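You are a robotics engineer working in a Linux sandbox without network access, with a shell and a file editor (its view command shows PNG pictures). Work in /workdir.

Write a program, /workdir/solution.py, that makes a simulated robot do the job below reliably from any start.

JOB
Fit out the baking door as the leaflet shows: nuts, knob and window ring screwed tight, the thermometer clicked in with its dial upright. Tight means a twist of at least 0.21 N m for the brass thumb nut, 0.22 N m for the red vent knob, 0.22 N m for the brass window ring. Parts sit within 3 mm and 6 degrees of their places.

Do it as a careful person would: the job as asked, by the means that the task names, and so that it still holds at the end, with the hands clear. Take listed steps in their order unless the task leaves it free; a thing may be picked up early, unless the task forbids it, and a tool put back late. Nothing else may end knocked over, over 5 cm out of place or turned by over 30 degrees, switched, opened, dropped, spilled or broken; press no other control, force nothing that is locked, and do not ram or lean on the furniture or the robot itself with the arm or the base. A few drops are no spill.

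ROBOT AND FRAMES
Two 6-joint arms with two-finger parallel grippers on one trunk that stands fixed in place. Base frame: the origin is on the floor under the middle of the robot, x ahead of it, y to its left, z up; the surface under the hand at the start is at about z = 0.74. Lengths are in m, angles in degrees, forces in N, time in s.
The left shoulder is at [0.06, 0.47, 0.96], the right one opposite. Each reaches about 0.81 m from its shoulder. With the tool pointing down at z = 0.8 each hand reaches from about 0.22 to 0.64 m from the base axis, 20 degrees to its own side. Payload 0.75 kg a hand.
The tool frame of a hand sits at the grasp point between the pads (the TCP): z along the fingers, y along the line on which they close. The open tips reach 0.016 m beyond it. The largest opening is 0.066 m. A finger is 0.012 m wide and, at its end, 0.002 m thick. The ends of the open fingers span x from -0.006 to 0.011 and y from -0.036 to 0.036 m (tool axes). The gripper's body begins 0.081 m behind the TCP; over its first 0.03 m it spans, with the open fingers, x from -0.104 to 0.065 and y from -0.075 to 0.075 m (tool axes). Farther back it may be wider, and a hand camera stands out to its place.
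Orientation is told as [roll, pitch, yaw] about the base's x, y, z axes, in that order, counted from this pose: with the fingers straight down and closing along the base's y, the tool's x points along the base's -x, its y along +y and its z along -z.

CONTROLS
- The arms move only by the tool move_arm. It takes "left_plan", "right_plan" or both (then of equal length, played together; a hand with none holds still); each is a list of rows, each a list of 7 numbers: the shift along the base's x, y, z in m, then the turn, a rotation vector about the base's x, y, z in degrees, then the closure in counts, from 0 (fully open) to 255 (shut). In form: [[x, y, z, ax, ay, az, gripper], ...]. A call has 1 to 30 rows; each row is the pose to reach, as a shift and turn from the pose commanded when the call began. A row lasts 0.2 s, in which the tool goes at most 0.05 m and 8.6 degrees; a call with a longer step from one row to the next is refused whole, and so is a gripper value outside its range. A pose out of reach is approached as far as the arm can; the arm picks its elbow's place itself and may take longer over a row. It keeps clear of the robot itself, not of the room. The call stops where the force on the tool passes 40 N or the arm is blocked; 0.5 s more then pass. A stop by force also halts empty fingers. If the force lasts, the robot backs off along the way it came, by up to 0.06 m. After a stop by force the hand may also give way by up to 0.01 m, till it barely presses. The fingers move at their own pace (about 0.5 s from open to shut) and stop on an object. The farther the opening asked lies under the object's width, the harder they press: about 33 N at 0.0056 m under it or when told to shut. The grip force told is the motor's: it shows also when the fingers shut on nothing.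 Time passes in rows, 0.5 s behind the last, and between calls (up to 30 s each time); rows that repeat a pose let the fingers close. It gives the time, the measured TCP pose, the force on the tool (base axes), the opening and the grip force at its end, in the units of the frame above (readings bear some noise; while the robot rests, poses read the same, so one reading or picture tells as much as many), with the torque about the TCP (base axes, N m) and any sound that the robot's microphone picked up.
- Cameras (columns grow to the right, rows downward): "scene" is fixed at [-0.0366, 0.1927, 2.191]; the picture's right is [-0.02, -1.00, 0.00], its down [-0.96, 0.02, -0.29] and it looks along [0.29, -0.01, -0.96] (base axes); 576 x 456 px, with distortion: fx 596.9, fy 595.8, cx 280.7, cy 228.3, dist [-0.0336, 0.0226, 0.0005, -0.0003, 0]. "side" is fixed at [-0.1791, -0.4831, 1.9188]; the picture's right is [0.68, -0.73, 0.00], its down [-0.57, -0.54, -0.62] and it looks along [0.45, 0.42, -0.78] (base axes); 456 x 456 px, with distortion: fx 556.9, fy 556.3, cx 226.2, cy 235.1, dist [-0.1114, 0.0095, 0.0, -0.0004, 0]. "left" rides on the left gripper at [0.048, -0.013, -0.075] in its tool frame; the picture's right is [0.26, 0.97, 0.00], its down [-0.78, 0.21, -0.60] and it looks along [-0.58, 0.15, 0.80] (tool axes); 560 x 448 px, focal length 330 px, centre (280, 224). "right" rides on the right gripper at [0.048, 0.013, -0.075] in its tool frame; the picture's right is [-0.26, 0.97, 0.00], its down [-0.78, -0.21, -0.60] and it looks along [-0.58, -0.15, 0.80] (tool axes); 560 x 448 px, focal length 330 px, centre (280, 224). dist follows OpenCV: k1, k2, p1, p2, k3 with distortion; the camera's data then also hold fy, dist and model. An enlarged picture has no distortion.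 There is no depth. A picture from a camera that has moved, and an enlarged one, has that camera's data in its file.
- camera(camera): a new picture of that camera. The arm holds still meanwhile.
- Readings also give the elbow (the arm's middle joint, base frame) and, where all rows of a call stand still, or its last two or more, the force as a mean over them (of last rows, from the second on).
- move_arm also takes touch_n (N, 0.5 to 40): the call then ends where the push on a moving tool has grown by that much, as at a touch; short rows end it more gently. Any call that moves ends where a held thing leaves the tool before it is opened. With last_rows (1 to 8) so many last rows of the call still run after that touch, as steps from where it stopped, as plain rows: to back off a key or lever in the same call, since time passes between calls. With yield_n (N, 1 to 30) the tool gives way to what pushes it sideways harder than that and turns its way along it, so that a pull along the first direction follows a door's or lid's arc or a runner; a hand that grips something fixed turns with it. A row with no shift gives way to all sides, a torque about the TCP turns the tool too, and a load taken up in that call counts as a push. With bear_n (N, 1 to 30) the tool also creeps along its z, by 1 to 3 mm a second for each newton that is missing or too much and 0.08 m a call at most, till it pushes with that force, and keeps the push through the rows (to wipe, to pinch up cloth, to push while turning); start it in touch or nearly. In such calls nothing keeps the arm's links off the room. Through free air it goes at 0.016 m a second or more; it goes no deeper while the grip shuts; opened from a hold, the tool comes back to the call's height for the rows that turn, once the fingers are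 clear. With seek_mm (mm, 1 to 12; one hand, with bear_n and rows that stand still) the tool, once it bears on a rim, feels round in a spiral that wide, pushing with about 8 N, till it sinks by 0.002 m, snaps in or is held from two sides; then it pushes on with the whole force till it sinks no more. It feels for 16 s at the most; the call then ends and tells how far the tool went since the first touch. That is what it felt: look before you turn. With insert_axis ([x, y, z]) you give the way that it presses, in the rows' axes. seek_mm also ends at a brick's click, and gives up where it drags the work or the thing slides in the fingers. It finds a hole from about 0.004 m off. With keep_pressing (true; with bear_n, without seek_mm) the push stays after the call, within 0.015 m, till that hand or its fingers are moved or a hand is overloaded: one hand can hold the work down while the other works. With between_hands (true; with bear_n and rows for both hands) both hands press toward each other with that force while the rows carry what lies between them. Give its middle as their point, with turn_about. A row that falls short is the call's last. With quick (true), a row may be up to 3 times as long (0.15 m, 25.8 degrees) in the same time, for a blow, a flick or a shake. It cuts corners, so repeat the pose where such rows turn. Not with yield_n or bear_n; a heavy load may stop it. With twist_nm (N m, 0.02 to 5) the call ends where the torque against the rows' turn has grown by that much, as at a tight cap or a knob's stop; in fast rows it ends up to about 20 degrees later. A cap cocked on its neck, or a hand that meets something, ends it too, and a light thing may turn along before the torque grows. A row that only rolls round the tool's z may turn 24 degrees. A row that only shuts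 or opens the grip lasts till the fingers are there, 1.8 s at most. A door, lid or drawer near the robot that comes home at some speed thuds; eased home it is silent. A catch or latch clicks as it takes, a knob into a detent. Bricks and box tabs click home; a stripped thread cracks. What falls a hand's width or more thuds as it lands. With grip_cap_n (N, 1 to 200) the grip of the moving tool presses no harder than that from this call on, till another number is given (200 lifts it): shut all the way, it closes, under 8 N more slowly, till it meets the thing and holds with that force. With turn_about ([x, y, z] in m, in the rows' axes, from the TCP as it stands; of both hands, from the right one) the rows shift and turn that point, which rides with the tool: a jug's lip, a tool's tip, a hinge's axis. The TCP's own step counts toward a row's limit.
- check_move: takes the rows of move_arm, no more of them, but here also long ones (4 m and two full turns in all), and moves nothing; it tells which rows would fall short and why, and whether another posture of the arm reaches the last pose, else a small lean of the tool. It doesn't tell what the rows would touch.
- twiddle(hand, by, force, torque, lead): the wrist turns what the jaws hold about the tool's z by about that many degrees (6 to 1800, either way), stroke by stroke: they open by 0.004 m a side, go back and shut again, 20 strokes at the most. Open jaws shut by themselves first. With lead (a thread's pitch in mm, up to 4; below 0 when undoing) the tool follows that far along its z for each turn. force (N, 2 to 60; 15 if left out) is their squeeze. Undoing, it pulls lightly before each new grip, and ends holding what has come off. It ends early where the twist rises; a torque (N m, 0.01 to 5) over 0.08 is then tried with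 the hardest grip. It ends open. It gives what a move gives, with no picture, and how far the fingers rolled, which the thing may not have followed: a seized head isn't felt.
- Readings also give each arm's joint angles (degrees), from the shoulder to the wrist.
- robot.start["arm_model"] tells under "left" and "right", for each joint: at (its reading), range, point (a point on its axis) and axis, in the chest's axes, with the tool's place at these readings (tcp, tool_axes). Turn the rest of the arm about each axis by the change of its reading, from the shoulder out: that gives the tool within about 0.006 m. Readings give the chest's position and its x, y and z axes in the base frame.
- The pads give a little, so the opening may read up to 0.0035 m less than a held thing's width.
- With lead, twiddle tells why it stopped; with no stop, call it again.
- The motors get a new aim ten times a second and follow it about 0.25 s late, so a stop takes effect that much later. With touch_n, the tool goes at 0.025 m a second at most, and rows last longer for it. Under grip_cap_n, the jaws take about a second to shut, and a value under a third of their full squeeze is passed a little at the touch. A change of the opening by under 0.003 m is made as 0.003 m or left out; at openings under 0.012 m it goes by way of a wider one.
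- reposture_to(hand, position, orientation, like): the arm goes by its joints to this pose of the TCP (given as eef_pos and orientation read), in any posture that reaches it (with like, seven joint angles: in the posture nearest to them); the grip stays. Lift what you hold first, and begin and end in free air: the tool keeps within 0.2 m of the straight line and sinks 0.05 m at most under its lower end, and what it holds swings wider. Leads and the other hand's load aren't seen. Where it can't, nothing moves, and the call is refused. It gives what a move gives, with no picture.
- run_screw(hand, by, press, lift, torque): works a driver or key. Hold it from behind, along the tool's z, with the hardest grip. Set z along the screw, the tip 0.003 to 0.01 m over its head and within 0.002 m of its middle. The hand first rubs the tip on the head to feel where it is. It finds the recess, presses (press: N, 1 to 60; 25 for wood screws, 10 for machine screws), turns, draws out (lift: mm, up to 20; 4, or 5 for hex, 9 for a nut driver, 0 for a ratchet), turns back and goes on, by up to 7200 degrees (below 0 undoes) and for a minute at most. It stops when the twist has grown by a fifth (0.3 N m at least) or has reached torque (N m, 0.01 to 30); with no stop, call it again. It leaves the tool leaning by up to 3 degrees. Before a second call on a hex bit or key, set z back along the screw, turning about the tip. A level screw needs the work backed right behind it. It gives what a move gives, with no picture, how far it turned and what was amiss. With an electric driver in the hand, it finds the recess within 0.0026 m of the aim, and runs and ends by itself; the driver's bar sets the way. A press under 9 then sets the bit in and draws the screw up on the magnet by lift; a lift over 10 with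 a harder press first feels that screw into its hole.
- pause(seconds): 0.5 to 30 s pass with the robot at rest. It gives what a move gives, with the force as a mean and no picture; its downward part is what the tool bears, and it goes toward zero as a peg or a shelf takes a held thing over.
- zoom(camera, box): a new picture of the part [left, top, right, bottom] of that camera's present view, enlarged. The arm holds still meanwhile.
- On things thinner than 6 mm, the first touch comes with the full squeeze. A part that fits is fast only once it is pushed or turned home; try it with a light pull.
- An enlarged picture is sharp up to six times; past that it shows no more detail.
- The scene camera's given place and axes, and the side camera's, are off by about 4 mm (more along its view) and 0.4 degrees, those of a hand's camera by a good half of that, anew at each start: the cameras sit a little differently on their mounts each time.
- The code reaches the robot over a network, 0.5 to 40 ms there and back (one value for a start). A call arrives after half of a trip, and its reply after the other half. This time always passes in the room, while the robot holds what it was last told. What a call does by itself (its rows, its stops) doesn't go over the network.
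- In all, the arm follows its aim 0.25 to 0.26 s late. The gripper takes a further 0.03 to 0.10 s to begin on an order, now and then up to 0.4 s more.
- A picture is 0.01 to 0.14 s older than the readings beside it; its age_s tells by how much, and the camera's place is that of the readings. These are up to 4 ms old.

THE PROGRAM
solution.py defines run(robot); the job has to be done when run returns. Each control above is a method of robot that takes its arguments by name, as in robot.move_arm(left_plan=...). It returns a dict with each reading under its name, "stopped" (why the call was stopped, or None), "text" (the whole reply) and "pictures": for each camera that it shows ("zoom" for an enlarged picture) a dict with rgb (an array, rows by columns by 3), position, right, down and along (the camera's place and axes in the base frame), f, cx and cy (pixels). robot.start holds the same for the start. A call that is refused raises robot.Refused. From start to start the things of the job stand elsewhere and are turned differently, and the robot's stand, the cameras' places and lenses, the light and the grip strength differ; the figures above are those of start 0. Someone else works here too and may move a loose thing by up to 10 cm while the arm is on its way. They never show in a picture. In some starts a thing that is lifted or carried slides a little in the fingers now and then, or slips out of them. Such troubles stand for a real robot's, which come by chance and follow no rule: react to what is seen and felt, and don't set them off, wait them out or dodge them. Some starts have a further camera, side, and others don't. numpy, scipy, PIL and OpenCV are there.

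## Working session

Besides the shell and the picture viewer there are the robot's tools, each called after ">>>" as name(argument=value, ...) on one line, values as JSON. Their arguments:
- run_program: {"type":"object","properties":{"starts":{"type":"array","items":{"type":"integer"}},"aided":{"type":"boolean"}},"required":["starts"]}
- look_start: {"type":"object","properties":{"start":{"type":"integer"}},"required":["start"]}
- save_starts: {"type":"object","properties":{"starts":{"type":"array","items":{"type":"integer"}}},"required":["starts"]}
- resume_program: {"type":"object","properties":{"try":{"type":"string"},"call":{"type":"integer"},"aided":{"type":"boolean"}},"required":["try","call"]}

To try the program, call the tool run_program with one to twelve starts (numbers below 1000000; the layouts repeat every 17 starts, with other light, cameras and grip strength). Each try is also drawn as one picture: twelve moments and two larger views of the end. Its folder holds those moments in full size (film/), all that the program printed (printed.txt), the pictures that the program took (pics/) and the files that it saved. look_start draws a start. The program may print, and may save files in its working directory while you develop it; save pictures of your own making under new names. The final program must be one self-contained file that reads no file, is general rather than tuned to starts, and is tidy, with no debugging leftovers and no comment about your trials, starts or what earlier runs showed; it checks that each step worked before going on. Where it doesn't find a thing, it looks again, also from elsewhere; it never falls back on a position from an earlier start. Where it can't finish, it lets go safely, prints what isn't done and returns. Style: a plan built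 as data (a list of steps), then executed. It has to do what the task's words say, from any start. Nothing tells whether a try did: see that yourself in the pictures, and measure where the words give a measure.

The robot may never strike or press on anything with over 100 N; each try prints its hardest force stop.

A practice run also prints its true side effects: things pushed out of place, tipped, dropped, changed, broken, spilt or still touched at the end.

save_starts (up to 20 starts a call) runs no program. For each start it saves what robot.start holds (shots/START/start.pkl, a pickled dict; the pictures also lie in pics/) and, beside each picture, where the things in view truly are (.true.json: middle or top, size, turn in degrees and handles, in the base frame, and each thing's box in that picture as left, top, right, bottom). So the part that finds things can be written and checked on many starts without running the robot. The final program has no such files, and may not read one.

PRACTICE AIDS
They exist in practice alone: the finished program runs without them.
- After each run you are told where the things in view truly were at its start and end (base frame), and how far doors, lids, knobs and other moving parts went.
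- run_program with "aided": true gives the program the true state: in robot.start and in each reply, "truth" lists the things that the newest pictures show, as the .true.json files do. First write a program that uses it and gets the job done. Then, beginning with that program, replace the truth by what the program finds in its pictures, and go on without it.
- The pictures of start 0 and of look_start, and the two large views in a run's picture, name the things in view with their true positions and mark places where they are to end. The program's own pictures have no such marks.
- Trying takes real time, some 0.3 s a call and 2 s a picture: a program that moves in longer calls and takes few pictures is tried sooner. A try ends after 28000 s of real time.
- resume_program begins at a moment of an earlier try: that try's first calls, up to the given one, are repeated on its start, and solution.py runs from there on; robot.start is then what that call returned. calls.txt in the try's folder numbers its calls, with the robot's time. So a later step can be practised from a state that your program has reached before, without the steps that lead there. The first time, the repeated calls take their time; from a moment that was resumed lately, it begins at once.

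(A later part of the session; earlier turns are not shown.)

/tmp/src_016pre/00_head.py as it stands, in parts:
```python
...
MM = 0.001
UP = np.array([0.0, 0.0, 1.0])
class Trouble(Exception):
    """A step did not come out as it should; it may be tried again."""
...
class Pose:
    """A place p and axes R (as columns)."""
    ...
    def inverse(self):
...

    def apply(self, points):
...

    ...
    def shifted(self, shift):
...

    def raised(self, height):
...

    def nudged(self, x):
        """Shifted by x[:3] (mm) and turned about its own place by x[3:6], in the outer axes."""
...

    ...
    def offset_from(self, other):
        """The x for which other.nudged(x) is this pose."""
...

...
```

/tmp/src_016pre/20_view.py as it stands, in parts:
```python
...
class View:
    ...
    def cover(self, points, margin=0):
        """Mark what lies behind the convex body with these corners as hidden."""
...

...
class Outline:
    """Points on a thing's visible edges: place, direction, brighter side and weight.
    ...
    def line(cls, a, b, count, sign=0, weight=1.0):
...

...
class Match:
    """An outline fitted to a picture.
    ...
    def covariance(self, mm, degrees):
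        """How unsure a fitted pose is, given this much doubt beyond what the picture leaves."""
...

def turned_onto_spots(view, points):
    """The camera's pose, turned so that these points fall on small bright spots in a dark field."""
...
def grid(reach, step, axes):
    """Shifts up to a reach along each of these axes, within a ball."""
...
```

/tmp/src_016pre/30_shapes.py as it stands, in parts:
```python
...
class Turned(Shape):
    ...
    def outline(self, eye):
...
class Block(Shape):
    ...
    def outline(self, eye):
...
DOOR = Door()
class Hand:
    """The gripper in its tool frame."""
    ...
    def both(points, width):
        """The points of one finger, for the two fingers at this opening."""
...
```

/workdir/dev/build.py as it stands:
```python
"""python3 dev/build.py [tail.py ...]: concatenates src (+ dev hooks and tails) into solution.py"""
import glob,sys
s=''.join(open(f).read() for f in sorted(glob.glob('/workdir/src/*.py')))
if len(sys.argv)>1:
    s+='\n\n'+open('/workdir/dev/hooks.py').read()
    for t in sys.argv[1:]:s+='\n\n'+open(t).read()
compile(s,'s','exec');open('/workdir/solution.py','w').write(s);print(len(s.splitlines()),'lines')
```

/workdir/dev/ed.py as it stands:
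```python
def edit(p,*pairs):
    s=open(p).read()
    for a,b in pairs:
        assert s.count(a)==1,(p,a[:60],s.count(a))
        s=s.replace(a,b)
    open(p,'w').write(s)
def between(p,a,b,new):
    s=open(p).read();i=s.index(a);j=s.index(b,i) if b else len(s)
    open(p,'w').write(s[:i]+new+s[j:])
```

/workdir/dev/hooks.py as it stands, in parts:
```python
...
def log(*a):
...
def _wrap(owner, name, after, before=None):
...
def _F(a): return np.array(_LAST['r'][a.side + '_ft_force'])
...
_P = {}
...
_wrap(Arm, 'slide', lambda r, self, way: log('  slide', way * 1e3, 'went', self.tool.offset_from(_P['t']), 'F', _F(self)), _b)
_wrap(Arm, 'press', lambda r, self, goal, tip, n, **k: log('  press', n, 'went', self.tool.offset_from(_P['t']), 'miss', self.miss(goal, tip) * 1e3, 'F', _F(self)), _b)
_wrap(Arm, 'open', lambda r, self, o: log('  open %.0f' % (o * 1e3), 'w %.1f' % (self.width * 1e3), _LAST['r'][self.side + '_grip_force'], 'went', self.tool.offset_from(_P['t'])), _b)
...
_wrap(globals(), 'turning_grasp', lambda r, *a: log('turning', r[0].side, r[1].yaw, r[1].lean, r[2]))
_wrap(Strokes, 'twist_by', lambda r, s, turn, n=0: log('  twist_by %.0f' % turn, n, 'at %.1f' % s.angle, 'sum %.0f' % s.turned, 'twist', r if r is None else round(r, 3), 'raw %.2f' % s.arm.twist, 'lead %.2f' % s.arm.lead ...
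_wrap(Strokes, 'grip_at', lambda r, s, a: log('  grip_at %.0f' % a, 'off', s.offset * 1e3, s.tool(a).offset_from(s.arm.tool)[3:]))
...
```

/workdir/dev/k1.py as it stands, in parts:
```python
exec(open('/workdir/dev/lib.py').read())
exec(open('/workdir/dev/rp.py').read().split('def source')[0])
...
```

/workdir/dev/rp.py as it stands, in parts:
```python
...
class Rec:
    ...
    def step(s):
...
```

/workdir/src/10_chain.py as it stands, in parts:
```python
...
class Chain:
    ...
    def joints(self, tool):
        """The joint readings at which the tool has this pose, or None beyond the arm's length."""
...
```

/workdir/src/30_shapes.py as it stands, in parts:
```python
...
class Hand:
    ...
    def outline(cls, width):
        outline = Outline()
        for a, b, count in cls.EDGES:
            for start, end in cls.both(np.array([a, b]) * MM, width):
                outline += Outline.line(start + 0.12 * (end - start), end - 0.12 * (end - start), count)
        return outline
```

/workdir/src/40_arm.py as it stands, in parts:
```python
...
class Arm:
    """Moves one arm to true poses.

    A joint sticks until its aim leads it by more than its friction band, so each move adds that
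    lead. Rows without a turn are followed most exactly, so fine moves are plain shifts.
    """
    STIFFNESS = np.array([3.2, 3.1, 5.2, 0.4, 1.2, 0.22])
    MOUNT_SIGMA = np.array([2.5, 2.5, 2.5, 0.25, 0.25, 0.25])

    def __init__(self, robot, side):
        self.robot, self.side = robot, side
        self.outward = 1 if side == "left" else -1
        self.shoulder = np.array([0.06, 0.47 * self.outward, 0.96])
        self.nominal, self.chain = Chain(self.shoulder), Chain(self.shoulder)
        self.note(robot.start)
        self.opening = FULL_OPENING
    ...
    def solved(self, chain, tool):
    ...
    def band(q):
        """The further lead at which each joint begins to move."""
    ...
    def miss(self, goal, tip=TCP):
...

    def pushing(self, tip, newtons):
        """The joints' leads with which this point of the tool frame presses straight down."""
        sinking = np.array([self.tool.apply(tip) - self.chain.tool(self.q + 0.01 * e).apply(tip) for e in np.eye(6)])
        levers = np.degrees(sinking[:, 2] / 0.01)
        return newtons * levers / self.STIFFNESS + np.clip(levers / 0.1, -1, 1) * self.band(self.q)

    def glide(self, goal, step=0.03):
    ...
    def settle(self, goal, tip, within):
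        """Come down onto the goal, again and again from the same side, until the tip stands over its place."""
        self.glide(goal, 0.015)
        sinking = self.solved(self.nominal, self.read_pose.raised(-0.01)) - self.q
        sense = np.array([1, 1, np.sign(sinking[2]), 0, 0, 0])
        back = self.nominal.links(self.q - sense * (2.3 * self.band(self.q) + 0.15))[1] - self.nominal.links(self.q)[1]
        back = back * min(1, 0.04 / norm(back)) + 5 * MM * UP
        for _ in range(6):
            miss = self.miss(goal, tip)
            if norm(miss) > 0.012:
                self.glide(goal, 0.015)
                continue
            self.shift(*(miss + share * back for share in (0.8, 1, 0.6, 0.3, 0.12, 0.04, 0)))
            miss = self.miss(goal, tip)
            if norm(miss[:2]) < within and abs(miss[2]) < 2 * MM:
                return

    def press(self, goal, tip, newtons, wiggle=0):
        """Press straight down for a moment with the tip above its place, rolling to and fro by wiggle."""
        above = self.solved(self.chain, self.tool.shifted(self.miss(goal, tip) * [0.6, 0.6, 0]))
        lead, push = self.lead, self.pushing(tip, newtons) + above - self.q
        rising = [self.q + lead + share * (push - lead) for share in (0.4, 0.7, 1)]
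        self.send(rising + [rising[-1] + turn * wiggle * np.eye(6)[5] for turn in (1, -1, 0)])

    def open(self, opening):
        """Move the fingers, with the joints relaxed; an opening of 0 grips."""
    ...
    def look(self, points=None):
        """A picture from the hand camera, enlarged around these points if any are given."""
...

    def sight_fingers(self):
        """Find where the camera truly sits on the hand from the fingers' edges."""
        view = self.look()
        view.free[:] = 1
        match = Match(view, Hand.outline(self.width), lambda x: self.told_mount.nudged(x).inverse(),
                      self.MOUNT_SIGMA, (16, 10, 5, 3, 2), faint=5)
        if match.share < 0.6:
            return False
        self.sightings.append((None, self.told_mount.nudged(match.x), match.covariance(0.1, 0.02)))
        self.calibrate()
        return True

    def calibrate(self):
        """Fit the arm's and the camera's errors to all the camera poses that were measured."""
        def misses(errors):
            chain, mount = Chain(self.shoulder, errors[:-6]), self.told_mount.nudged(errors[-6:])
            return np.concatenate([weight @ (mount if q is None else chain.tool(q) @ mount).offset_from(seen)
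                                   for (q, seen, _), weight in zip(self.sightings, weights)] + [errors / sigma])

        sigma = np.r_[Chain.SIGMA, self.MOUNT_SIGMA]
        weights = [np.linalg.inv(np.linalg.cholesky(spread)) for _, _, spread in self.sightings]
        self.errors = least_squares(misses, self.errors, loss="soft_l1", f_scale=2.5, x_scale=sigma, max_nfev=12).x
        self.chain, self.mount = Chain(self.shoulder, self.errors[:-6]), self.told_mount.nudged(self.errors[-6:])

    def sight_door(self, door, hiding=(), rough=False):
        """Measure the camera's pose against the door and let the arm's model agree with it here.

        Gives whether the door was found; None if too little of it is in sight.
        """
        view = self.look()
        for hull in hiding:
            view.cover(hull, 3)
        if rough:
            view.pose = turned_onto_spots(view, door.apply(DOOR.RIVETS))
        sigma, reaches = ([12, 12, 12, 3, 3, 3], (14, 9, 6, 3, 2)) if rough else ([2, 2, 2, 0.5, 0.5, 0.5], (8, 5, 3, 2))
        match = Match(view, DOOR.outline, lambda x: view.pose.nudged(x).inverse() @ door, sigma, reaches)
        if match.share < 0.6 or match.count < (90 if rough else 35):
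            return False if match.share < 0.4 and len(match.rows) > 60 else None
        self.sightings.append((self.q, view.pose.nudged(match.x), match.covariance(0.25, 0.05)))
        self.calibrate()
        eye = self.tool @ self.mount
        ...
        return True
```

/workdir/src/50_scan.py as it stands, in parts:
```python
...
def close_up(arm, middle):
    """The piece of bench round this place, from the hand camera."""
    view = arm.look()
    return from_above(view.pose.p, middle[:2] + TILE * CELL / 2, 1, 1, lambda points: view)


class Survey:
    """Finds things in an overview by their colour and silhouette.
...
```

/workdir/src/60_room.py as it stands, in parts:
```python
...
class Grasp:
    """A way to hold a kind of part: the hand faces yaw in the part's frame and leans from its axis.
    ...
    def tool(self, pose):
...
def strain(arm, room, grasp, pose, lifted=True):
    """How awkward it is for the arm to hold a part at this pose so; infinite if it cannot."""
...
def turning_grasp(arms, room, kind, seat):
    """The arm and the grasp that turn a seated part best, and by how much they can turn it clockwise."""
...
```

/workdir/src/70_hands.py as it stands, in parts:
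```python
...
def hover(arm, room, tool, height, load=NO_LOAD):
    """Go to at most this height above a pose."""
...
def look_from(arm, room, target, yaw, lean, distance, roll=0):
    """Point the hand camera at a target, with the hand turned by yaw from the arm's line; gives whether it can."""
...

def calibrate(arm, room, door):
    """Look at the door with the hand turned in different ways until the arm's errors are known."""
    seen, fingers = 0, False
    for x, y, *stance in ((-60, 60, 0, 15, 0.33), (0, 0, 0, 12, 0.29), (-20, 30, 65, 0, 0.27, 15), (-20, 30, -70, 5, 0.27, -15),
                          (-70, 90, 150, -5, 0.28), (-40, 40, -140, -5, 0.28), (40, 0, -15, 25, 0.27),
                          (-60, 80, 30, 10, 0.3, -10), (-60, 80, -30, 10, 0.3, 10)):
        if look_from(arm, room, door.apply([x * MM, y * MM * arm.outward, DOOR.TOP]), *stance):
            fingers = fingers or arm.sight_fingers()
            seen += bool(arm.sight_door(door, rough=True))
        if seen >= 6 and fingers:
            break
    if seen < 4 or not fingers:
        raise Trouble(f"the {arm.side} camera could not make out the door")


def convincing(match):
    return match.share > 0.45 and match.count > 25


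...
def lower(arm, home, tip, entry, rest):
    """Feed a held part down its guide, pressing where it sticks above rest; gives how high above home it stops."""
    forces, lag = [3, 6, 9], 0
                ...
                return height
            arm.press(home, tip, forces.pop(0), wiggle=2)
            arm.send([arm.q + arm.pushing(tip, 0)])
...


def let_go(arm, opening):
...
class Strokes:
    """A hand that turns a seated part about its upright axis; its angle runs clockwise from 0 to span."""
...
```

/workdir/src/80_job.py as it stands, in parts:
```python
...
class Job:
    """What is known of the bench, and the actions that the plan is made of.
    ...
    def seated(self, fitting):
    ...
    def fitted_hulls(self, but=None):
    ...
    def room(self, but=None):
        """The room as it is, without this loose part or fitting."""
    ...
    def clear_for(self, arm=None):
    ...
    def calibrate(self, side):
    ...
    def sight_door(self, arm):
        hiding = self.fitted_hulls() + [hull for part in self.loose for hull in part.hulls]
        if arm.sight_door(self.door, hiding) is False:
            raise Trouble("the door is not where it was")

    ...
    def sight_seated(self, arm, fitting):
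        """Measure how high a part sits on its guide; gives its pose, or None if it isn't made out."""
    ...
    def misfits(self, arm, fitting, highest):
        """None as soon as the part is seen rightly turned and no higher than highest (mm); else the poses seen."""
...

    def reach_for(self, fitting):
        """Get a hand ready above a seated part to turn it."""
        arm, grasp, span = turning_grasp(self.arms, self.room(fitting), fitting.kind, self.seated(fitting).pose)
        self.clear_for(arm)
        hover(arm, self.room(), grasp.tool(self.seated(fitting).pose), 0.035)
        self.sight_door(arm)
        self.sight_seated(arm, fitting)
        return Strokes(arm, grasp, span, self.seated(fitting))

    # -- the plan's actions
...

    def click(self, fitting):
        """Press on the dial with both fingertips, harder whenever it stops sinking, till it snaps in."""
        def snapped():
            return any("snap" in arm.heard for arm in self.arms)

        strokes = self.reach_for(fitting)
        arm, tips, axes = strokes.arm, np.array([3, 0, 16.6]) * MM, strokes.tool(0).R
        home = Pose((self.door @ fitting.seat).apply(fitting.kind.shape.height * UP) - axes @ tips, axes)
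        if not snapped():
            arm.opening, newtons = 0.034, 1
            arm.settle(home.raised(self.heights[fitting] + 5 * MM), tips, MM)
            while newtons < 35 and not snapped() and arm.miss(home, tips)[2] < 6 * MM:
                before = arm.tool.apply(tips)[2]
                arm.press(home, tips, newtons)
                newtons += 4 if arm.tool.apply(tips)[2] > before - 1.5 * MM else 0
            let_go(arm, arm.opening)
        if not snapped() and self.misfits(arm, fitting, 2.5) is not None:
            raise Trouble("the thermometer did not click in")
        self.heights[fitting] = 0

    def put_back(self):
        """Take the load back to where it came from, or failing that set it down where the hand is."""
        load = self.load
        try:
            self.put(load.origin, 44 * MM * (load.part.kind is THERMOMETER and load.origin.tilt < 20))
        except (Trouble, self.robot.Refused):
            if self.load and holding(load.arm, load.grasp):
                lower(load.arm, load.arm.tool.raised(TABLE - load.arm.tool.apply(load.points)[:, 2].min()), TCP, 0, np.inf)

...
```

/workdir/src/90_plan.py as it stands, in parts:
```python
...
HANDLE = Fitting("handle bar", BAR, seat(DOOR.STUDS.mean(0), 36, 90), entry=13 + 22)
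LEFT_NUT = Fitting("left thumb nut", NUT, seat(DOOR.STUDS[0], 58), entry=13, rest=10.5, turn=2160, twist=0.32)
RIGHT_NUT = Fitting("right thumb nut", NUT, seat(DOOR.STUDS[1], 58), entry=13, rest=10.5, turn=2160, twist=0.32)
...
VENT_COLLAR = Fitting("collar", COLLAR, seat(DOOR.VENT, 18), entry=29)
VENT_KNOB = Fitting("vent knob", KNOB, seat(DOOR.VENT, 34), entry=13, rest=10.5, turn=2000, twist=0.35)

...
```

```bash
cd /workdir; cp -r src /tmp/src_017pre; cat > /tmp/e1.py <<'EOF'
import sys; sys.path.insert(0,'/workdir/dev')
from ed import *
# --- finger fit on the mean picture
edit('src/30_shapes.py',('''            for start, end in cls.both(np.array([a, b]) * MM, width):
                outline += Outline.line(start + 0.12 * (end - start), end - 0.12 * (end - start), count)
''','''            for sign, (start, end) in zip((1, -1), cls.both(np.array([a, b]) * MM, width)):
                outline += Outline.line(start + 0.12 * (end - start), end - 0.12 * (end - start), count, sign)
'''))
between('src/40_arm.py','    def sight_fingers(self):','    def calibrate(self):','''    def sight_fingers(self, views):
        """Find where the camera truly sits on the hand: in the mean of its views only the fingers stay sharp."""
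        mean = copy(views[0])
        mean.smooth, mean.free = np.mean([view.smooth for view in views], 0), np.ones_like(mean.free)
        matches = [Match(mean, Hand.outline(self.width), lambda x: self.told_mount.nudged(x).inverse(),
                         self.MOUNT_SIGMA, (16, 10, 5, 3, 2), start, faint=5) for start in grid(6, 3, np.eye(6)[:3])]
        match = max(matches, key=lambda match: match.share - match.scatter)
        if match.share < 0.8:
            return False
        self.sightings.append((None, self.told_mount.nudged(match.x), match.covariance(0.1, 0.02)))
        self.calibrate()
        return True

''')
edit('src/40_arm.py',
('MOUNT_SIGMA = np.array([2.5, 2.5, 2.5, 0.25, 0.25, 0.25])','MOUNT_SIGMA = np.array([3, 2.5, 3.5, 0.25, 0.25, 0.25])'),
('''    def sight_door(self, door, hiding=(), rough=False):
        """Measure the camera's pose against the door and let the arm's model agree with it here.

        Gives whether the door was found; None if too little of it is in sight.
        """
        view = self.look()
        for hull in hiding:
            view.cover(hull, 3)
        if rough:
            view.pose = turned_onto_spots(view, door.apply(DOOR.RIVETS))
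        sigma, reaches = ([12, 12, 12, 3, 3, 3], (14, 9, 6, 3, 2)) if rough else ([2, 2, 2, 0.5, 0.5, 0.5], (8, 5, 3, 2))
''','''    def sight_door(self, view, door, rough=False):
        """Measure the camera's pose against the door in this view and let the arm's model agree with it here.

        Gives whether the door was found; None if too little of it is in sight.
        """
        sigma, reaches = [2, 2, 2, 0.5, 0.5, 0.5], (8, 5, 3, 2)
        if rough:
            view.pose = turned_onto_spots(view, door.apply(DOOR.RIVETS))
            sigma, reaches = [12, 12, 12, 3, 3, 3], (14, 9, 6, 3, 2)
'''),
# --- pressing
('''    def pushing(self, tip, newtons):
        """The joints' leads with which this point of the tool frame presses straight down."""
        sinking = np.array([self.tool.apply(tip) - self.chain.tool(self.q + 0.01 * e).apply(tip) for e in np.eye(6)])
        levers = np.degrees(sinking[:, 2] / 0.01)
        return newtons * levers / self.STIFFNESS + np.clip(levers / 0.1, -1, 1) * self.band(self.q)
''','''    def sinking(self, depth):
        """By how much each joint turns when the tool goes straight down by so much."""
        return self.solved(self.chain, self.tool.raised(-depth)) - self.q

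    def pushing(self, tip, newtons):
        """The joints' leads with which this point of the tool frame presses straight down."""
        drops = [(self.tool.apply(tip) - self.chain.tool(self.q + 0.01 * e).apply(tip))[2] for e in np.eye(6)]
        friction = np.clip(self.sinking(3 * MM) / 0.15, -1, 1) * self.band(self.q)
        return newtons * np.degrees(drops) / 0.01 / self.STIFFNESS + friction
'''),
('''        sinking = self.solved(self.nominal, self.read_pose.raised(-0.01)) - self.q
        sense = np.array([1, 1, np.sign(sinking[2]), 0, 0, 0])
''','''        sense = np.array([1, 1, np.sign(self.sinking(0.01)[2]), 0, 0, 0])
'''),
('''    def press(self, goal, tip, newtons, wiggle=0):
        """Press straight down for a moment with the tip above its place, rolling to and fro by wiggle."""
        above = self.solved(self.chain, self.tool.shifted(self.miss(goal, tip) * [0.6, 0.6, 0]))
        lead, push = self.lead, self.pushing(tip, newtons) + above - self.q
''','''    def press(self, tip, newtons, wiggle=0):
        """Press straight down with the tip for a moment, rolling to and fro by wiggle."""
        lead, push = self.lead, self.pushing(tip, newtons) + self.sinking(2 * MM)
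'''))
edit('src/70_hands.py',('arm.press(home, tip, forces.pop(0), wiggle=2)','arm.press(tip, forces.pop(0), wiggle=2)'))
between('src/70_hands.py','def calibrate(arm, room, door):','def convincing','''def calibrate(arm, room, door):
    """Look at the door with the hand turned in different ways until the arm's errors are known."""
    stances = ((-60, 60, 0, 15, 0.33), (0, 0, 0, 12, 0.29), (-20, 30, 65, 0, 0.27, 15), (-20, 30, -70, 5, 0.27, -15),
               (-70, 90, 150, -5, 0.28), (-40, 40, -140, -5, 0.28), (40, 0, -15, 25, 0.27),
               (-60, 80, 30, 10, 0.3, -10), (-60, 80, -30, 10, 0.3, 10))
    views, seen = [], 0
    for x, y, *stance in stances:
        if seen < 6 and look_from(arm, room, door.apply([x * MM, y * MM * arm.outward, DOOR.TOP]), *stance):
            views.append(arm.look())
            seen += bool(arm.sight_door(views[-1], door, rough=True))
    if seen < 4 or not arm.sight_fingers(views):
        raise Trouble(f"the {arm.side} camera could not make out the door and the fingers")


''')
open('src/60_room.py','a').write('''

def pressing_grasp(arms, room, kind, poses):
    """The arm and the most upright grasp with which the hand can follow a part down through these poses."""
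    ways = [(arm, Grasp(kind, yaw, lean)) for arm in arms for lean in (0, 6, 12, 18, 24, 30, 36, -10, -20)
            for yaw in range(0, 360, 10)]
    costs = [max(strain(arm, room, grasp, pose) for pose in poses) + 0.6 * abs(grasp.lean) for arm, grasp in ways]
    if min(costs) == np.inf:
        raise Trouble(f"no hand can press on the {kind.name}")
    return ways[np.argmin(costs)]
''')
edit('src/80_job.py',
('''        hiding = self.fitted_hulls() + [hull for part in self.loose for hull in part.hulls]
        if arm.sight_door(self.door, hiding) is False:
''','''        view = arm.look()
        for hull in self.fitted_hulls() + [hull for part in self.loose for hull in part.hulls]:
            view.cover(hull, 3)
        if arm.sight_door(view, self.door) is False:
'''),
('''    def reach_for(self, fitting):
        """Get a hand ready above a seated part to turn it."""
        arm, grasp, span = turning_grasp(self.arms, self.room(fitting), fitting.kind, self.seated(fitting).pose)
        self.clear_for(arm)
        hover(arm, self.room(), grasp.tool(self.seated(fitting).pose), 0.035)
        self.sight_door(arm)
        self.sight_seated(arm, fitting)
        return Strokes(arm, grasp, span, self.seated(fitting))
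''','''    def approach(self, arm, grasp, fitting):
        """Get the hand ready above a seated part, and take a fresh look at both door and part."""
        self.clear_for(arm)
        hover(arm, self.room(), grasp.tool(self.seated(fitting).pose), 0.035)
        self.sight_door(arm)
        self.sight_seated(arm, fitting)

    def reach_for(self, fitting):
        """Get a hand ready to turn a seated part."""
        arm, grasp, span = turning_grasp(self.arms, self.room(fitting), fitting.kind, self.seated(fitting).pose)
        self.approach(arm, grasp, fitting)
        return Strokes(arm, grasp, span, self.seated(fitting))
'''))
between('src/80_job.py','    def click(self, fitting):','    def put_back(self):','''    def click(self, fitting):
        """Press on the dial with both fingertips, harder whenever it stops sinking, till it snaps in."""
        def snapped():
            return any("snap" in arm.heard for arm in self.arms)

        seat = self.door @ fitting.seat
        for hardest in (24, 30, 36):
            if snapped():
                break
            arm, grasp = pressing_grasp(self.arms, self.room(fitting), fitting.kind, (self.seated(fitting).pose, seat))
            self.approach(arm, grasp, fitting)
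            tips, axes = MM * np.array([np.clip(3 + grasp.lean / 2, -1.5, 8), 0, 16.6]), grasp.tool(seat).R
            home = Pose(seat.apply(fitting.kind.shape.height * UP) - axes @ tips, axes)
            arm.opening, newtons = 0.034, 3
            arm.settle(home.raised(self.heights[fitting] + 5 * MM), tips, MM)
            height = lower(arm, home, tips, 0, np.inf)
            while newtons < hardest and height > -6 * MM and not snapped():
                arm.press(tips, newtons)
                before, height = height, -arm.miss(home, tips)[2]
                newtons += 4 * (height > before - 1.5 * MM)
            self.heights[fitting] = max(height, 0)
            let_go(arm, arm.opening)
        if not snapped() and self.misfits(arm, fitting, 2.5) is not None:
            raise Trouble("the thermometer did not click in")
        self.heights[fitting] = 0

''')
edit('src/90_plan.py',('turn=2000','turn=2160'))
edit('dev/hooks.py',("lambda r, self, goal, tip, n, **k: log('  press', n, 'went', self.tool.offset_from(_P['t']), 'miss', self.miss(goal, tip) * 1e3, 'F', _F(self))","lambda r, self, tip, n, **k: log('  press', n, 'went', self.tool.offset_from(_P['t']), 'tip z %.1f' % (self.tool.apply(tip)[2] * 1e3), 'F', _F(self))"),
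("_wrap(Strokes, 'twist_by'","_wrap(globals(), 'pressing_grasp', lambda r, *a: log('pressing', r[0].side, r[1].yaw, r[1].lean))\n_wrap(Arm, 'sight_fingers', lambda r, s, v: log('fingers', r, len(v), s.errors))\n_wrap(Strokes, 'twist_by'"))
EOF
python3 /tmp/e1.py; cat dev/h1.py | head -50; cat dev/k1.py; cat dev/lib.py | head -60
```

```text
"""python3 dev/h1.py layouts seeds [move]: plans the whole job with random arm errors"""
exec(open('/workdir/dev/lib.py').read())
import time
SC=load('/workdir/dev/scenes.pkl')
class A:
    def __init__(s,side,rng):
        s.side=side;s.outward=1 if side=='left' else -1;s.shoulder=np.array([.06,.47*s.outward,.96])
        s.nominal=Chain(s.shoulder);s.chain=Chain(s.shoulder,np.clip(rng.normal(size=16),-1.8,1.8)*np.array([1.2,1.2,1.2,3.5,3.5,3.5,3,3,3,.4,.4,1,1,.3,.3,.3]))
def make(L,seed,move=False):
    rng=np.random.default_rng(seed*100+L);sc=SC[L];j=Job.__new__(Job);j.arms=[A(s,rng) for s in('left','right')]
    j.door=Pose(*sc['door']).nudged([*rng.normal(size=2)*2,0,0,0,rng.normal()*.5]);j.leaflet=sc['leaflet'];j.holders=[Part(HOLDERS[k],Pose(p,R)) for k,p,R in sc['holders']]
    j.loose=[Part(KINDS[k],Pose(p,R).nudged([*rng.normal(size=2)*1.5,0,0,0,0])) for k,p,R in sc['parts']];j.heights={};j.mishaps=[];j.load=None
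    T=truth(L);d=[t for t in T if 'door' in t['name']][0];sh=np.r_[np.array(d['centre'][:2])-sc['door'][0][:2],0]
    j.door=j.door.shifted(sh);j.leaflet=[h+sh for h in j.leaflet]
    for p in j.holders+j.loose:p.pose=p.pose.shifted(sh)
    if move:
        for p in j.loose:
            for _ in range(30):
                d=rot_z(rng.uniform(0,360))[:,0]*rng.uniform(.04,.1);q=Part(p.kind,p.pose.shifted(d));pts=np.vstack([skin(h,.006) if len(h)==8 else h for h in q.hulls]);pts[:,2]=TABLE+.001
                if (p.pose.tilt>20 or p.kind is not THERMOMETER) and j.room(p).intrusion(pts,2)<0 and .22<q.centre[0]<.72 and abs(q.centre[1])<.66: p.pose=q.pose;break
    return j
def plan(j,verbose=False):
    out=[]
    for step in PLAN:
        if len(step)<2 or not isinstance(step[1],Fitting): continue
        f=step[1]
        if step[0] is Job.fit:
            part=None
            for leg in range(4):
                routes=[(Router(j.arms,j.room(p),f.kind).route(p.pose,j.door@f.seat,j.door),p) for p in ([part] if part else j.parts(f.kind))]
                (cost,*l),part=min(routes,key=lambda r:r[0][0])
                if cost==np.inf: out.append('%s:INF%s'%(f.name,(part.centre[:2]*1e3).round()));break
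                arm,g,t,last=l
                if verbose or cost>70 and leg==0: out.append('%s:%.0f%s %d/%d%s'%(f.name,cost,arm.side[0],g.yaw,g.lean,'' if last else '>'))
                if last:break
                part.pose=t
            else: out.append(f.name+':LOOP')
            j.loose.remove(part);j.heights[f]=0.006 if f.twist else .02 if f is DIAL else 0
        elif step[0] is not Job.turn_upright:
            try:
                arm,g,span=turning_grasp(j.arms,j.room(f),f.kind,j.seated(f).pose)
                if verbose or span<70: out.append('turn %s:%s lean %d span %d q3 %.0f'%(f.name,arm.side[0],g.lean,span,min(arm.chain.joints(replace(g,yaw=g.yaw-a).tool(j.seated(f).pose))[2] for a in (0,span/2,span))))
            except Trouble: out.append('turn %s:INF'%f.name)
            j.heights[f]=0
    return out
if __name__=='__main__':
    for L in eval(sys.argv[1]):
        for seed in eval(sys.argv[2]):
            t=time.time();r=plan(make(L,seed,len(sys.argv)>3 and sys.argv[3]=='m'),len(sys.argv)>3 and sys.argv[3]=='v');print(L,seed,'%.0fs'%(time.time()-t),'; '.join(r),flush=True)
exec(open('/workdir/dev/lib.py').read())
exec(open('/workdir/dev/rp.py').read().split('def source')[0])
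import re
def cal(run,side,verbose=True):
    d='/workdir/runs/'+run;R=Rec(run,10**6)
    for k in (1,2):
        a=R.raw[k][2];R.start[a['hand']+'_eef_pos']=a['position'];R.start[a['hand']+'_orientation']=a['orientation']
    L=open(d+'/dev.txt').read().split('\n')
    ov=[e for e in load(d+'/rec.pkl') if e['tag']=='overview'][0]
    door=Survey(recview(ov)).find_door()
    i=[k for k,l in enumerate(L) if '===== calibrate '+side in l][0];j=[k for k,l in enumerate(L) if '=====' in l and k>i][0]
    n0,n1=(int(L[k][1:].split()[0]) for k in(i,j))
    ns=[n for n in range(1,n1+1) if n not in R.raw];P=[R.pics[k] for k,n in enumerate(ns) if n>n0]
    R.reposture_to=lambda **k:dict(R.start)
    arm=Arm(R,side);arm.width=.066;R.camera=lambda camera:{'pictures':{camera:pic(P.pop(0))}}
    f=False;views=[]
    while P:
        if not f: views.append(P[0]);f=arm.sight_fingers()
        arm.sight_door(door,rough=True)
    return arm,door,views
def resid(arm):
    ch=Chain(arm.shoulder,arm.errors[:-6])
    return np.array([(arm.mount if q is None else ch.tool(q)@arm.mount).offset_from(seen) for q,seen,_ in arm.sightings])
if __name__=='__main__':
  for run in sorted(glob.glob('/workdir/runs/%s*'%sys.argv[1])):
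    for side in('left','right'):
        arm,door,v=cal(os.path.basename(run),side);r=resid(arm)
        fi=[s for s in arm.sightings if s[0] is None][0]
        print(run[-2:],side[0],'fing',fi[1].offset_from(arm.told_mount).round(1),'sd',np.sqrt(np.diag(fi[2]))[:3].round(1),'mount',arm.errors[-6:].round(1),'rms',np.sqrt((r[1:]**2).mean(0))[:3].round(1),'base',arm.errors[6:11].round(1),'len',arm.errors[11:13].round(1),flush=True)
import glob,pickle,json,sys,os
for _f in sorted(glob.glob('/workdir/src/*.py')):
    exec(compile(open(_f).read(),_f,'exec'))
np.set_printoptions(precision=2,suppress=True,linewidth=200)
def load(p): return pickle.load(open(p,'rb'))
def tp(r,h):return Pose(r[h+'_eef_pos'],Rotation.from_euler('xyz',r[h+'_orientation'],degrees=True).as_matrix()@FINGERS_DOWN)
def truth(s): return json.load(open('/workdir/shots/%d/pics/000_scene.true.json'%(s%17)))['things']

def recview(e):
    rgb=cv2.imdecode(np.frombuffer(e['png'],np.uint8),1); R=e['R']
    v=View(dict(rgb=rgb,f=e['f'],cx=e['c'][0]+.5,cy=e['c'][1]+.5,position=e['p'],right=R[:,0],down=R[:,1],along=R[:,2]))
    v.free=np.unpackbits(e['free'])[:rgb.shape[0]*rgb.shape[1]].reshape(rgb.shape[:2]).copy(); return v
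```

```bash
cd /workdir; export OMP_NUM_THREADS=1; cat > /tmp/e2.py <<'EOF'
import sys; sys.path.insert(0,'/workdir/dev')
from ed import *
edit('dev/k1.py',('''    f=False;views=[]
    while P:
        if not f: views.append(P[0]);f=arm.sight_fingers()
        arm.sight_door(door,rough=True)
''','''    views=[]
    if run<'017':P.pop(0)
    while P:
        views.append(arm.look());arm.sight_door(views[-1],door,rough=True)
    assert arm.sight_fingers(views)
'''))
edit('dev/h1.py',('''        elif step[0] is not Job.turn_upright:
''','''        elif step[0] is Job.click:
            try:
                arm,g=pressing_grasp(j.arms,j.room(f),f.kind,(j.seated(f).pose,j.door@f.seat));out.append('press %s %d/%d q %s'%(arm.side[0],g.yaw,g.lean,arm.chain.joints(g.tool(j.seated(f).pose)).round()))
            except Trouble: out.append('press INF')
        else:
'''))
EOF
python3 /tmp/e2.py; (time python3 dev/k1.py 016) 2>&1 | cut -c1-200 > /tmp/k1.out & (time python3 dev/h1.py "[0,2,3,7,11,14,15]" "[1,2]") 2>&1 | cut -c1-300; wait; cat /tmp/k1.out
```

```text
0 1 36s thermometer:87l 270/90>; press l 330/0 q [-26.  33.  89.  -2.  59.  -2.]
0 2 38s thermometer:87l 270/90>; press l 330/0 q [-28.  33.  91.  -0.  53.   2.]
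2 1 30s press l 320/0 q [-42.  48.  55.   4.  75.  -4.]
2 2 32s press l 310/0 q [-44.  53.  57.   1.  76.   4.]
3 1 54s thermometer:96l 270/90>; press l 330/0 q [-38.  45.  70.   3.  62.  -1.]
3 2 60s bush:76r 285/40>; thermometer:77l 270/90>; press l 320/0 q [-37.  44.  71.  -6.  68.  -4.]
7 1 42s press l 310/12 q [-45.  52.  60.  -7.  64.   4.]
7 2 36s press l 310/12 q [-45.  51.  60.   2.  62.   3.]
11 1 39s window ring:80r 120/0>; turn window ring:l lean 42 span 25 q3 45; press l 320/12 q [-31.  54.  54.   1.  61.   3.]
11 2 39s bush:71r 210/32>; window ring:79r 120/0>; turn window ring:l lean 42 span 25 q3 39; press l 330/12 q [-31.  53.  55.  -1.  60.   4.]
14 1 48s press l 330/0 q [-29.  47.  66.  -3.  64.  -1.]
14 2 54s press l 330/0 q [-32.  45.  66.   1.  69.  -2.]
15 1 32s turn window ring:r lean 42 span 30 q3 46; thermometer:72l 270/90>; press l 330/12 q [-40.  52.  60.  -1.  59.  -6.]
15 2 33s turn window ring:l lean 42 span 35 q3 44; thermometer:72l 270/90>; press l 330/6 q [-38.  54.  51.  -1.  73.  -2.]

real	9m35.145s
user	9m17.136s
sys	0m3.161s
51 l fing [ 0.8  2.2 -1.3 -0.  -0.  -0. ] sd [0.6 0.8 0.5] mount [ 1.   2.5 -1.3  0.2 -0.1  0. ] rms [0.3 0.2 0.2] base [-8.4 -0.1  1.  -0.1  0.1] len [0.1 0.1]
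51 r fing [-1.8  1.   2.5  0.1  0.1  0. ] sd [0.6 0.8 0.6] mount [-1.9  1.1  2.2  0.1  0.2  0. ] rms [0.4 0.3 0.2] base [ 1.1  0.5  1.8 -0.1 -0.4] len [0.8 0.6]
53 l fing [ 1.2  0.5  0.9 -0.1  0.   0. ] sd [0.6 0.8 0.6] mount [ 1.2  0.4  0.8 -0.1  0.1  0. ] rms [0.2 0.4 0.2] base [-12.9   1.9   0.   -0.1   0.1] len [0.6 0.2]
53 r fing [-2.   0.1  3.6  0.1  0.  -0. ] sd [0.5 0.7 0.5] mount [-1.9 -0.1  3.4 -0.   0.  -0.1] rms [0.5 0.4 0.2] base [-0.2 -3.1  2.7 -0.2 -0.2] len [0.8 0.9]
55 l fing [-1.   0.6  0.6 -0.1 -0.1 -0. ] sd [0.6 0.8 0.5] mount [-0.7  0.6  0.6 -0.  -0.2 -0. ] rms [0.4 0.5 0.2] base [-9.2 -0.4  0.   0.1 -0.2] len [0.  0.6]
55 r fing [ 6.   2.1 -7.4 -0.  -0.   0.2] sd [0.7 0.9 0.6] mount [ 6.1  2.1 -7.3 -0.  -0.1  0.2] rms [0.2 0.1 0.2] base [-1.   1.6  4.2 -0.2 -0.4] len [ 0.2 -0.5]
57 l fing [-2.3 -0.2  2.4 -0.1  0.1 -0.1] sd [0.6 0.7 0.5] mount [-2.4 -0.   2.3  0.   0.1 -0. ] rms [0.3 0.1 0.1] base [-4.1 -0.2  1.3  0.1  0.2] len [-0.1  0.5]
57 r fing [ 2.3 -1.3  1.   0.   0.1 -0. ] sd [0.6 0.9 0.6] mount [ 2.4 -1.4  0.9 -0.  -0.  -0.1] rms [0.3 0.5 0.2] base [-2.5  0.4  1.1  0.1  0. ] len [ 0.4 -0.1]
58 l fing [ 0.   1.  -2.  -0.1 -0.1  0.1] sd [0.6 0.8 0.6] mount [ 0.3  1.2 -2.4  0.1  0.   0.1] rms [0.9 0.8 0.4] base [-2.2  2.  -0.8 -0.1  0. ] len [0.7 0.7]
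58 r fing [-0.7 -1.   0.8  0.1 -0.   0.1] sd [0.6 0.8 0.6] mount [-0.6 -1.1  0.5  0.1  0.1  0.1] rms [0.4 0.2 0.3] base [ 0.6  5.5  1.5  0.2 -0.1] len [0.6 0.5]
61 l fing [-0.3 -0.6  1.3  0.  -0.  -0. ] sd [0.5 0.8 0.5] mount [-0.1 -0.4  1.3  0.1 -0.1  0. ] rms [0.3 0.2 0.1] base [-2.  -2.6  0.7 -0.1  0.2] len [0.1 0.1]
61 r fing [-3.3  0.1  5.5  0.1  0.   0.1] sd [0.5 0.7 0.5] mount [-3.1  0.   5.4  0.   0.   0.1] rms [0.6 0.4 0.2] base [ 1.1 -0.1  2.  -0.1 -0.2] len [0.6 0.6]
62 l fing [ 0.8 -2.   1.7  0.  -0.  -0.1] sd [0.6 0.8 0.6] mount [ 1.  -1.9  1.6  0.1 -0.2 -0. ] rms [0.4 0.3 0.1] base [-3.8  3.5  1.7  0.1 -0.2] len [0.3 0.2]
62 r fing [ 1.3  0.6 -3.3  0.1  0.  -0.1] sd [0.6 0.9 0.6] mount [ 1.2  0.7 -3.5  0.2  0.2 -0.1] rms [0.6 0.9 0.3] base [ 2.3  5.9 -1.3 -0.1 -0.2] len [0.5 0.1]
63 l fing [-0.6 -1.5  0.1  0.   0.  -0. ] sd [0.6 0.8 0.5] mount [-0.5 -1.3  0.   0.1  0.1  0. ] rms [0.3 0.2 0.2] base [-0.2 10.1  1.   0.  -0.1] len [0.1 0.3]
63 r fing [-0.  -1.4  0.4 -0.1  0.1  0.1] sd [0.6 0.8 0.6] mount [ 0.1 -1.5  0.4 -0.1 -0.   0.1] rms [0.2 0.2 0.3] base [ 1.   6.9  2.  -0.1 -0.1] len [0.4 0.6]
64 l fing [ 2.   2.5 -0.5 -0.1  0.  -0.2] sd [0.6 0.9 0.5] mount [ 2.1  2.7 -0.5 -0.1  0.  -0.1] rms [0.1 0.3 0.1] base [ 7.6 -0.4  2.2  0.2 -0.2] len [-0.3  0.5]
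64 r fing [-0.8 -1.8  1.4 -0.  -0.   0. ] sd [0.6 0.8 0.5] mount [-0.6 -2.1  1.3 -0.2 -0.1 -0.1] rms [0.3 0.3 0.3] base [ 7.8 -1.2  1.3  0.  -0.2] len [0.7 0.4]
65 l fing [ 1.5  0.4 -1.8 -0.1  0.  -0.1] sd [0.6 0.9 0.6] mount [ 1.6  0.4 -1.7 -0.1 -0.1 -0.1] rms [0.1 0.2 0.3] base [ 6.5 -5.9  0.8 -0.  -0.1] len [ 0.  -0.3]
65 r fing [-0.4  1.2 -1.7  0.1 -0.   0.2] sd [0.6 0.9 0.6] mount [-0.4  1.4 -1.5  0.2 -0.1  0.2] rms [0.3 0.1 0.3] base [13.6 -4.3  3.7  0.2  0.2] len [ 0.2 -0.6]
66 l fing [ 0.6 -1.1 -1.1  0.  -0.  -0.2] sd [0.6 0.8 0.6] mount [ 0.7 -0.9 -1.   0.  -0.1 -0.1] rms [0.3 0.4 0.1] base [1.6 4.9 1.3 0.1 0.1] len [-0.1 -0.2]
66 r fing [-4.7 -0.4  2.7 -0.1 -0.1  0.1] sd [0.5 0.7 0.5] mount [-4.5 -0.7  2.4 -0.3 -0.  -0. ] rms [0.5 0.4 0.2] base [ 1.5 -0.2  3.1 -0.  -0.1] len [0.8 0.7]
71 l fing [-0.3 -1.1  1.2  0.   0.  -0. ] sd [0.6 0.8 0.5] mount [-0.3 -1.1  0.9 -0.   0.2  0. ] rms [0.7 0.5 0.2] base [ 7.5  5.3 -0.1  0.  -0. ] len [1.2 0.4]
71 r fing [-0.5  0.7  1.1 -0.1 -0.   0.1] sd [0.6 0.8 0.5] mount [-0.4  0.3  0.9 -0.3 -0.  -0. ] rms [0.3 0.6 0.3] base [-2.4  6.3  2.2 -0.2 -0.5] len [0.2 0.1]

real	1m17.942s
user	1m14.929s
sys	0m1.789s
```

```bash
cd /workdir; cat src/50_scan.py; python3 dev/build.py; grep -n "Stopped\|\.sides\|View(" solution.py; awk 'length>120{print FILENAME": "FNR": "length}' src/*; python3 -m pyflakes solution.py 2>&1 | head
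```

```text
# ---------------------------------------------------------------------------------- the bench from above

CELL, TILE = 0.8 * MM, 460


def from_above(eye, far_left, rows, columns, picture_of):
    """The bench as a camera at eye would see it if it looked straight down, pieced together from tiles.

    picture_of gives a view that shows these four corners of a tile, or None.
    """
    cy, cx = (far_left - eye[:2]) / CELL
    picture = dict(rgb=np.zeros((rows * TILE, columns * TILE, 3), np.uint8), f=(eye[2] - TABLE) / CELL, cx=cx, cy=cy,
                   position=eye, right=[0, -1, 0], down=[-1, 0, 0], along=-UP)
    plan = View(picture)
    corners = np.float32([(0, 0), (TILE, 0), (TILE, TILE), (0, TILE)])
    for row, column in np.ndindex(rows, columns):
        points = np.array([plan.on_level(pixel, TABLE) for pixel in corners + TILE * np.array([column, row])])
        tile = picture_of(points)
        if tile:
            warp = cv2.getPerspectiveTransform(np.float32(tile.project(points)), corners)
            picture["rgb"][row * TILE:(row + 1) * TILE, column * TILE:(column + 1) * TILE] = cv2.warpPerspective(
                tile.rgb, warp, (TILE, TILE), flags=cv2.INTER_CUBIC)
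    return View(picture)


def overview(robot):
    """The whole bench, from enlarged pictures of the fixed camera."""
    def enlarged(points):
        pixels = scene.project(points)
        box = np.r_[np.maximum(pixels.min(0) - 3, 0), np.minimum(pixels.max(0) + 3, scene.size)]
        if (box[2:] - box[:2]).min() > 20:
            return View(robot.zoom(camera="scene", box=box.tolist())["pictures"]["zoom"])

    scene = View(robot.start["pictures"]["scene"])
    return from_above(scene.pose.p, np.array([0.88, 0.82]), 2, 4, enlarged)


def close_up(arm, middle):
    """The piece of bench round this place, from the hand camera."""
    view = arm.look()
    return from_above(view.pose.p, middle[:2] + TILE * CELL / 2, 1, 1, lambda points: view)


class Survey:
    """Finds things in an overview by their colour and silhouette.

    A colour is given by samples: the logarithms of red and blue against green and of the
    brightness, each relative to the bench's own.
    """
    COLOURS = {"bench": [(0, 0, 0), (0, 0, -0.5), (0.02, -0.05, -0.25), (-0.03, 0.03, -0.3)],
               "teal": [(-0.03, 0.15, 0.27), (0.02, 0.2, 0.1)],
               "white": [(0.2, 0.19, 0.62), (0.15, 0.24, 0.4), (0.13, 0.08, 0), (0.15, 0.2, 0), (0.12, 0.08, -0.35)],
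               "brass": [(0.41, -0.8, 0.25), (0.25, -0.7, -0.4), (0.36, -0.5, 0.2), (0.15, -0.4, -0.4)],
               "wood": [(0.5, -0.19, 0.04), (0.42, -0.22, -0.5), (0.42, -0.12, 0.3)],
               "red": [(0.93, 0.16, -0.45), (0.7, 0.1, -0.1)],
               "iron": [(0.25, 0.2, -0.52)]}

    def __init__(self, plan):
        self.plan = plan
        small = cv2.resize(plan.smooth, None, fx=0.5, fy=0.5, interpolation=cv2.INTER_AREA) + 2
        green = (small[..., 1] > 1.05 * small[..., 0]) & (small[..., 1] > 1.2 * small[..., 2])
        ratios = np.log(small / np.median(small[green], axis=0))
        tones = ratios[..., [0, 2, 1]] - ratios[..., 1:2] * np.float32([1, 1, 0])
        gaps = np.array([np.min([((tones - np.float32(sample)) ** 2) @ np.float32([1, 1, 0.05]) for sample in samples], 0)
                         for samples in self.COLOURS.values()])
        self.masks = {name: np.uint8(gaps.argmin(0) == k) for k, name in enumerate(self.COLOURS)}
        bench = cv2.morphologyEx(self.masks["bench"], cv2.MORPH_OPEN, np.ones((15, 15)))
        cv2.fillConvexPoly(bench, cv2.convexHull(cv2.findNonZero(bench)), 1)
        self.masks["any"] = 1 - self.masks["bench"]
        for mask in self.masks.values():
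            mask *= bench

    def draw(self, image, hulls, value, corner=0, margin=0):
        for hull in hulls:
            outline = cv2.convexHull(np.int32(8 * ((self.plan.project(hull) - 0.5) / 2 - corner)))
            cv2.fillConvexPoly(image, outline, value, shift=3)
            if margin:
                cv2.polylines(image, [outline], True, value, 2 * margin, shift=3)
        return image

    def ignore(self, hulls, colours=None, margin=2):
        for colour in colours or self.masks:
            self.draw(self.masks[colour], hulls, 0, margin=margin)

    def blobs(self, colour, least, most):
        """The middle (a pixel of the overview), the reach and the filled picture of each patch of about this area."""
        mask = cv2.morphologyEx(self.masks[colour], cv2.MORPH_OPEN, np.ones((2, 2)))
        for contour in cv2.findContours(mask, cv2.RETR_EXTERNAL, cv2.CHAIN_APPROX_SIMPLE)[0]:
            if least < cv2.contourArea(contour) * (2 * CELL) ** 2 < most:
                middle, reach = cv2.minEnclosingCircle(contour)
                yield 2 * np.array(middle), reach, cv2.drawContours(self.masks[colour].copy(), [contour], 0, 1, -1)

    def overlay(self, mask, hulls, pose, reach):
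        """Shift the thing to where its silhouette covers the mask best; gives a score up to 1 and that pose."""
        hulls = [pose.apply(hull) for hull in hulls]
        pixels = self.plan.project(np.vstack(hulls)) / 2
        corner, reach = np.floor(pixels.min(0)) - 5, int(reach)
        size = (pixels.max(0) - corner + 6).astype(int)
        inside = self.draw(np.zeros(size[::-1], np.float32), hulls, 1, corner)
        around = cv2.dilate(inside, np.ones((7, 7))) - cv2.dilate(inside, np.ones((2, 2)))
        window = cv2.warpAffine(mask, np.c_[np.eye(2), reach - corner], tuple(map(int, size + 2 * reach)))
        scores = cv2.matchTemplate(np.float32(window), inside / inside.sum() - around / around.sum(), cv2.TM_CCORR)
        _, score, _, at = cv2.minMaxLoc(scores)
        return score, pose.shifted(np.r_[2 * CELL * (reach - np.array(at[::-1])), 0])

    def find_door(self):
        fits = [self.overlay(mask, DOOR.hulls[:1], Pose(self.plan.on_level(middle, TABLE), rot_z(yaw)), 40)
                for middle, _, mask in self.blobs("iron", 0.05, 0.3) for yaw in range(-90, 91, 5)]
        score, door = max(fits, key=lambda fit: fit[0], default=(0, None))
        if score < 0.5:
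            raise Trouble("the door is not to be seen")
        match = Match(self.plan, DOOR.outline, lambda x: self.plan.pose.inverse() @ door.nudged(x),
                      [10, 10, 0.01, 0.001, 0.001, 3], (14, 9, 5, 3, 2))
        return door.nudged(match.x)

    def find_leaflet(self):
        """The leaflet's hulls, from the two corners on which it stands."""
        solid = cv2.morphologyEx(self.masks["any"], cv2.MORPH_CLOSE, np.ones((3, 3)))
        solid = cv2.morphologyEx(solid, cv2.MORPH_OPEN, np.ones((37, 61)))
        contours = cv2.findContours(solid, cv2.RETR_EXTERNAL, cv2.CHAIN_APPROX_SIMPLE)[0]
        if not contours:
            return []
        edge = np.array([self.plan.on_level(2 * pixel, TABLE) for pixel in max(contours, key=cv2.contourArea)[:, 0]])
        left, right = (edge[(edge @ [-1, side, 0]).argmax()] for side in (0.5, -0.5))
        return [Pose((left + right) / 2, rot_z(heading(left - right) - 90)).apply(hull) for hull in LEAFLET]

    def candidates(self, kind, door):
        """For each patch that may be such a part: how well it fits, and the part."""
        shape = kind.shape
        area = shape.radius ** 2 if isinstance(shape, Turned) else shape.size[0] * shape.size[1] / np.pi
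        for middle, reach, mask in self.blobs(kind.colour, (0.3 if kind is THERMOMETER else 0.8) * area, 0.004 + 6 * area):
            level = DOOR.level(door, self.plan.on_level(middle, TABLE + DOOR.TOP))
            place = self.plan.on_level(middle, level + shape.height / 3) - shape.height / 3 * UP
            for tilt in kind.tilts:
                yaws = np.arange(0, kind.period, 4) if kind.period else np.arange(0, 360, 12) if tilt % 180 else [0]
                guesses = [kind.resting(place, yaw, tilt) for yaw in yaws]
                fits = sorted((self.overlay(mask, shape.hulls, guess, 0.6 * reach + 4) for guess in guesses),
                              key=lambda fit: -fit[0])
                for score, pose in fits[:len(fits) if kind is DISC else 3]:
                    if score > 0.4:
                        pose, match = refine(self.plan, shape, pose, [2, 2, 0.01, 0.01, 0.01, 5], 2 * MM)
                        unusual = tilt == 180 or tilt > 0 and kind is not THERMOMETER
                        yield score + 0.6 * match.share - 0.15 * unusual, Part(kind, pose)

    def find_parts(self, wanted, door, plausible=bool):
        """Share out the patches among the wanted kinds, so that all fit as well as may be."""
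        found = [(score, part) for kind in dict.fromkeys(wanted) for score, part in self.candidates(kind, door)
                 if plausible(part)]
        leaders, fits = [], {}
        for score, part in sorted(found, key=lambda candidate: -candidate[0]):
            shared = [k for k, other in enumerate(leaders)
                      if norm(part.centre - other.centre) < max(0.025, min(other.kind.shape.radius + 0.005, 0.05))]
            leaders += [] if shared else [part]
            fits.setdefault((part.kind, shared[0] if shared else len(leaders) - 1), (score, part))
        scores = np.array([[fits.get((kind, k), [0])[0] for k in range(len(leaders) + 1)] for kind in wanted])
        chosen = zip(*linear_sum_assignment(scores.reshape(len(wanted), len(leaders) + 1), maximize=True))
        return [fits[wanted[row], k][1] for row, k in chosen if scores[row, k] > 0.8]
2030 lines
24:class Stopped(Trouble):
702:        self.told_mount = self.read_pose.inverse() @ View(robot.start["pictures"][side]).told
777:                raise Stopped(f"the {self.side} arm {reply['stopped'] or 'fell short'}")
883:        view = View(picture)
949:    plan = View(picture)
958:    return View(picture)
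967:            return View(robot.zoom(camera="scene", box=box.tolist())["pictures"]["zoom"])
969:    scene = View(robot.start["pictures"]["scene"])
src/35_kinds.py: 30: 122
src/35_kinds.py: 34: 122
src/35_kinds.py: 48: 129
src/40_arm.py: 65: 121
src/50_scan.py: 66: 122
src/50_scan.py: 133: 123
src/60_room.py: 47: 122
src/60_room.py: 53: 132
src/60_room.py: 86: 121
src/60_room.py: 159: 122
src/60_room.py: 176: 121
src/80_job.py: 101: 129
src/80_job.py: 166: 125
src/80_job.py: 243: 124
src/80_job.py: 370: 123
python3.13: No module named pyflakes
```

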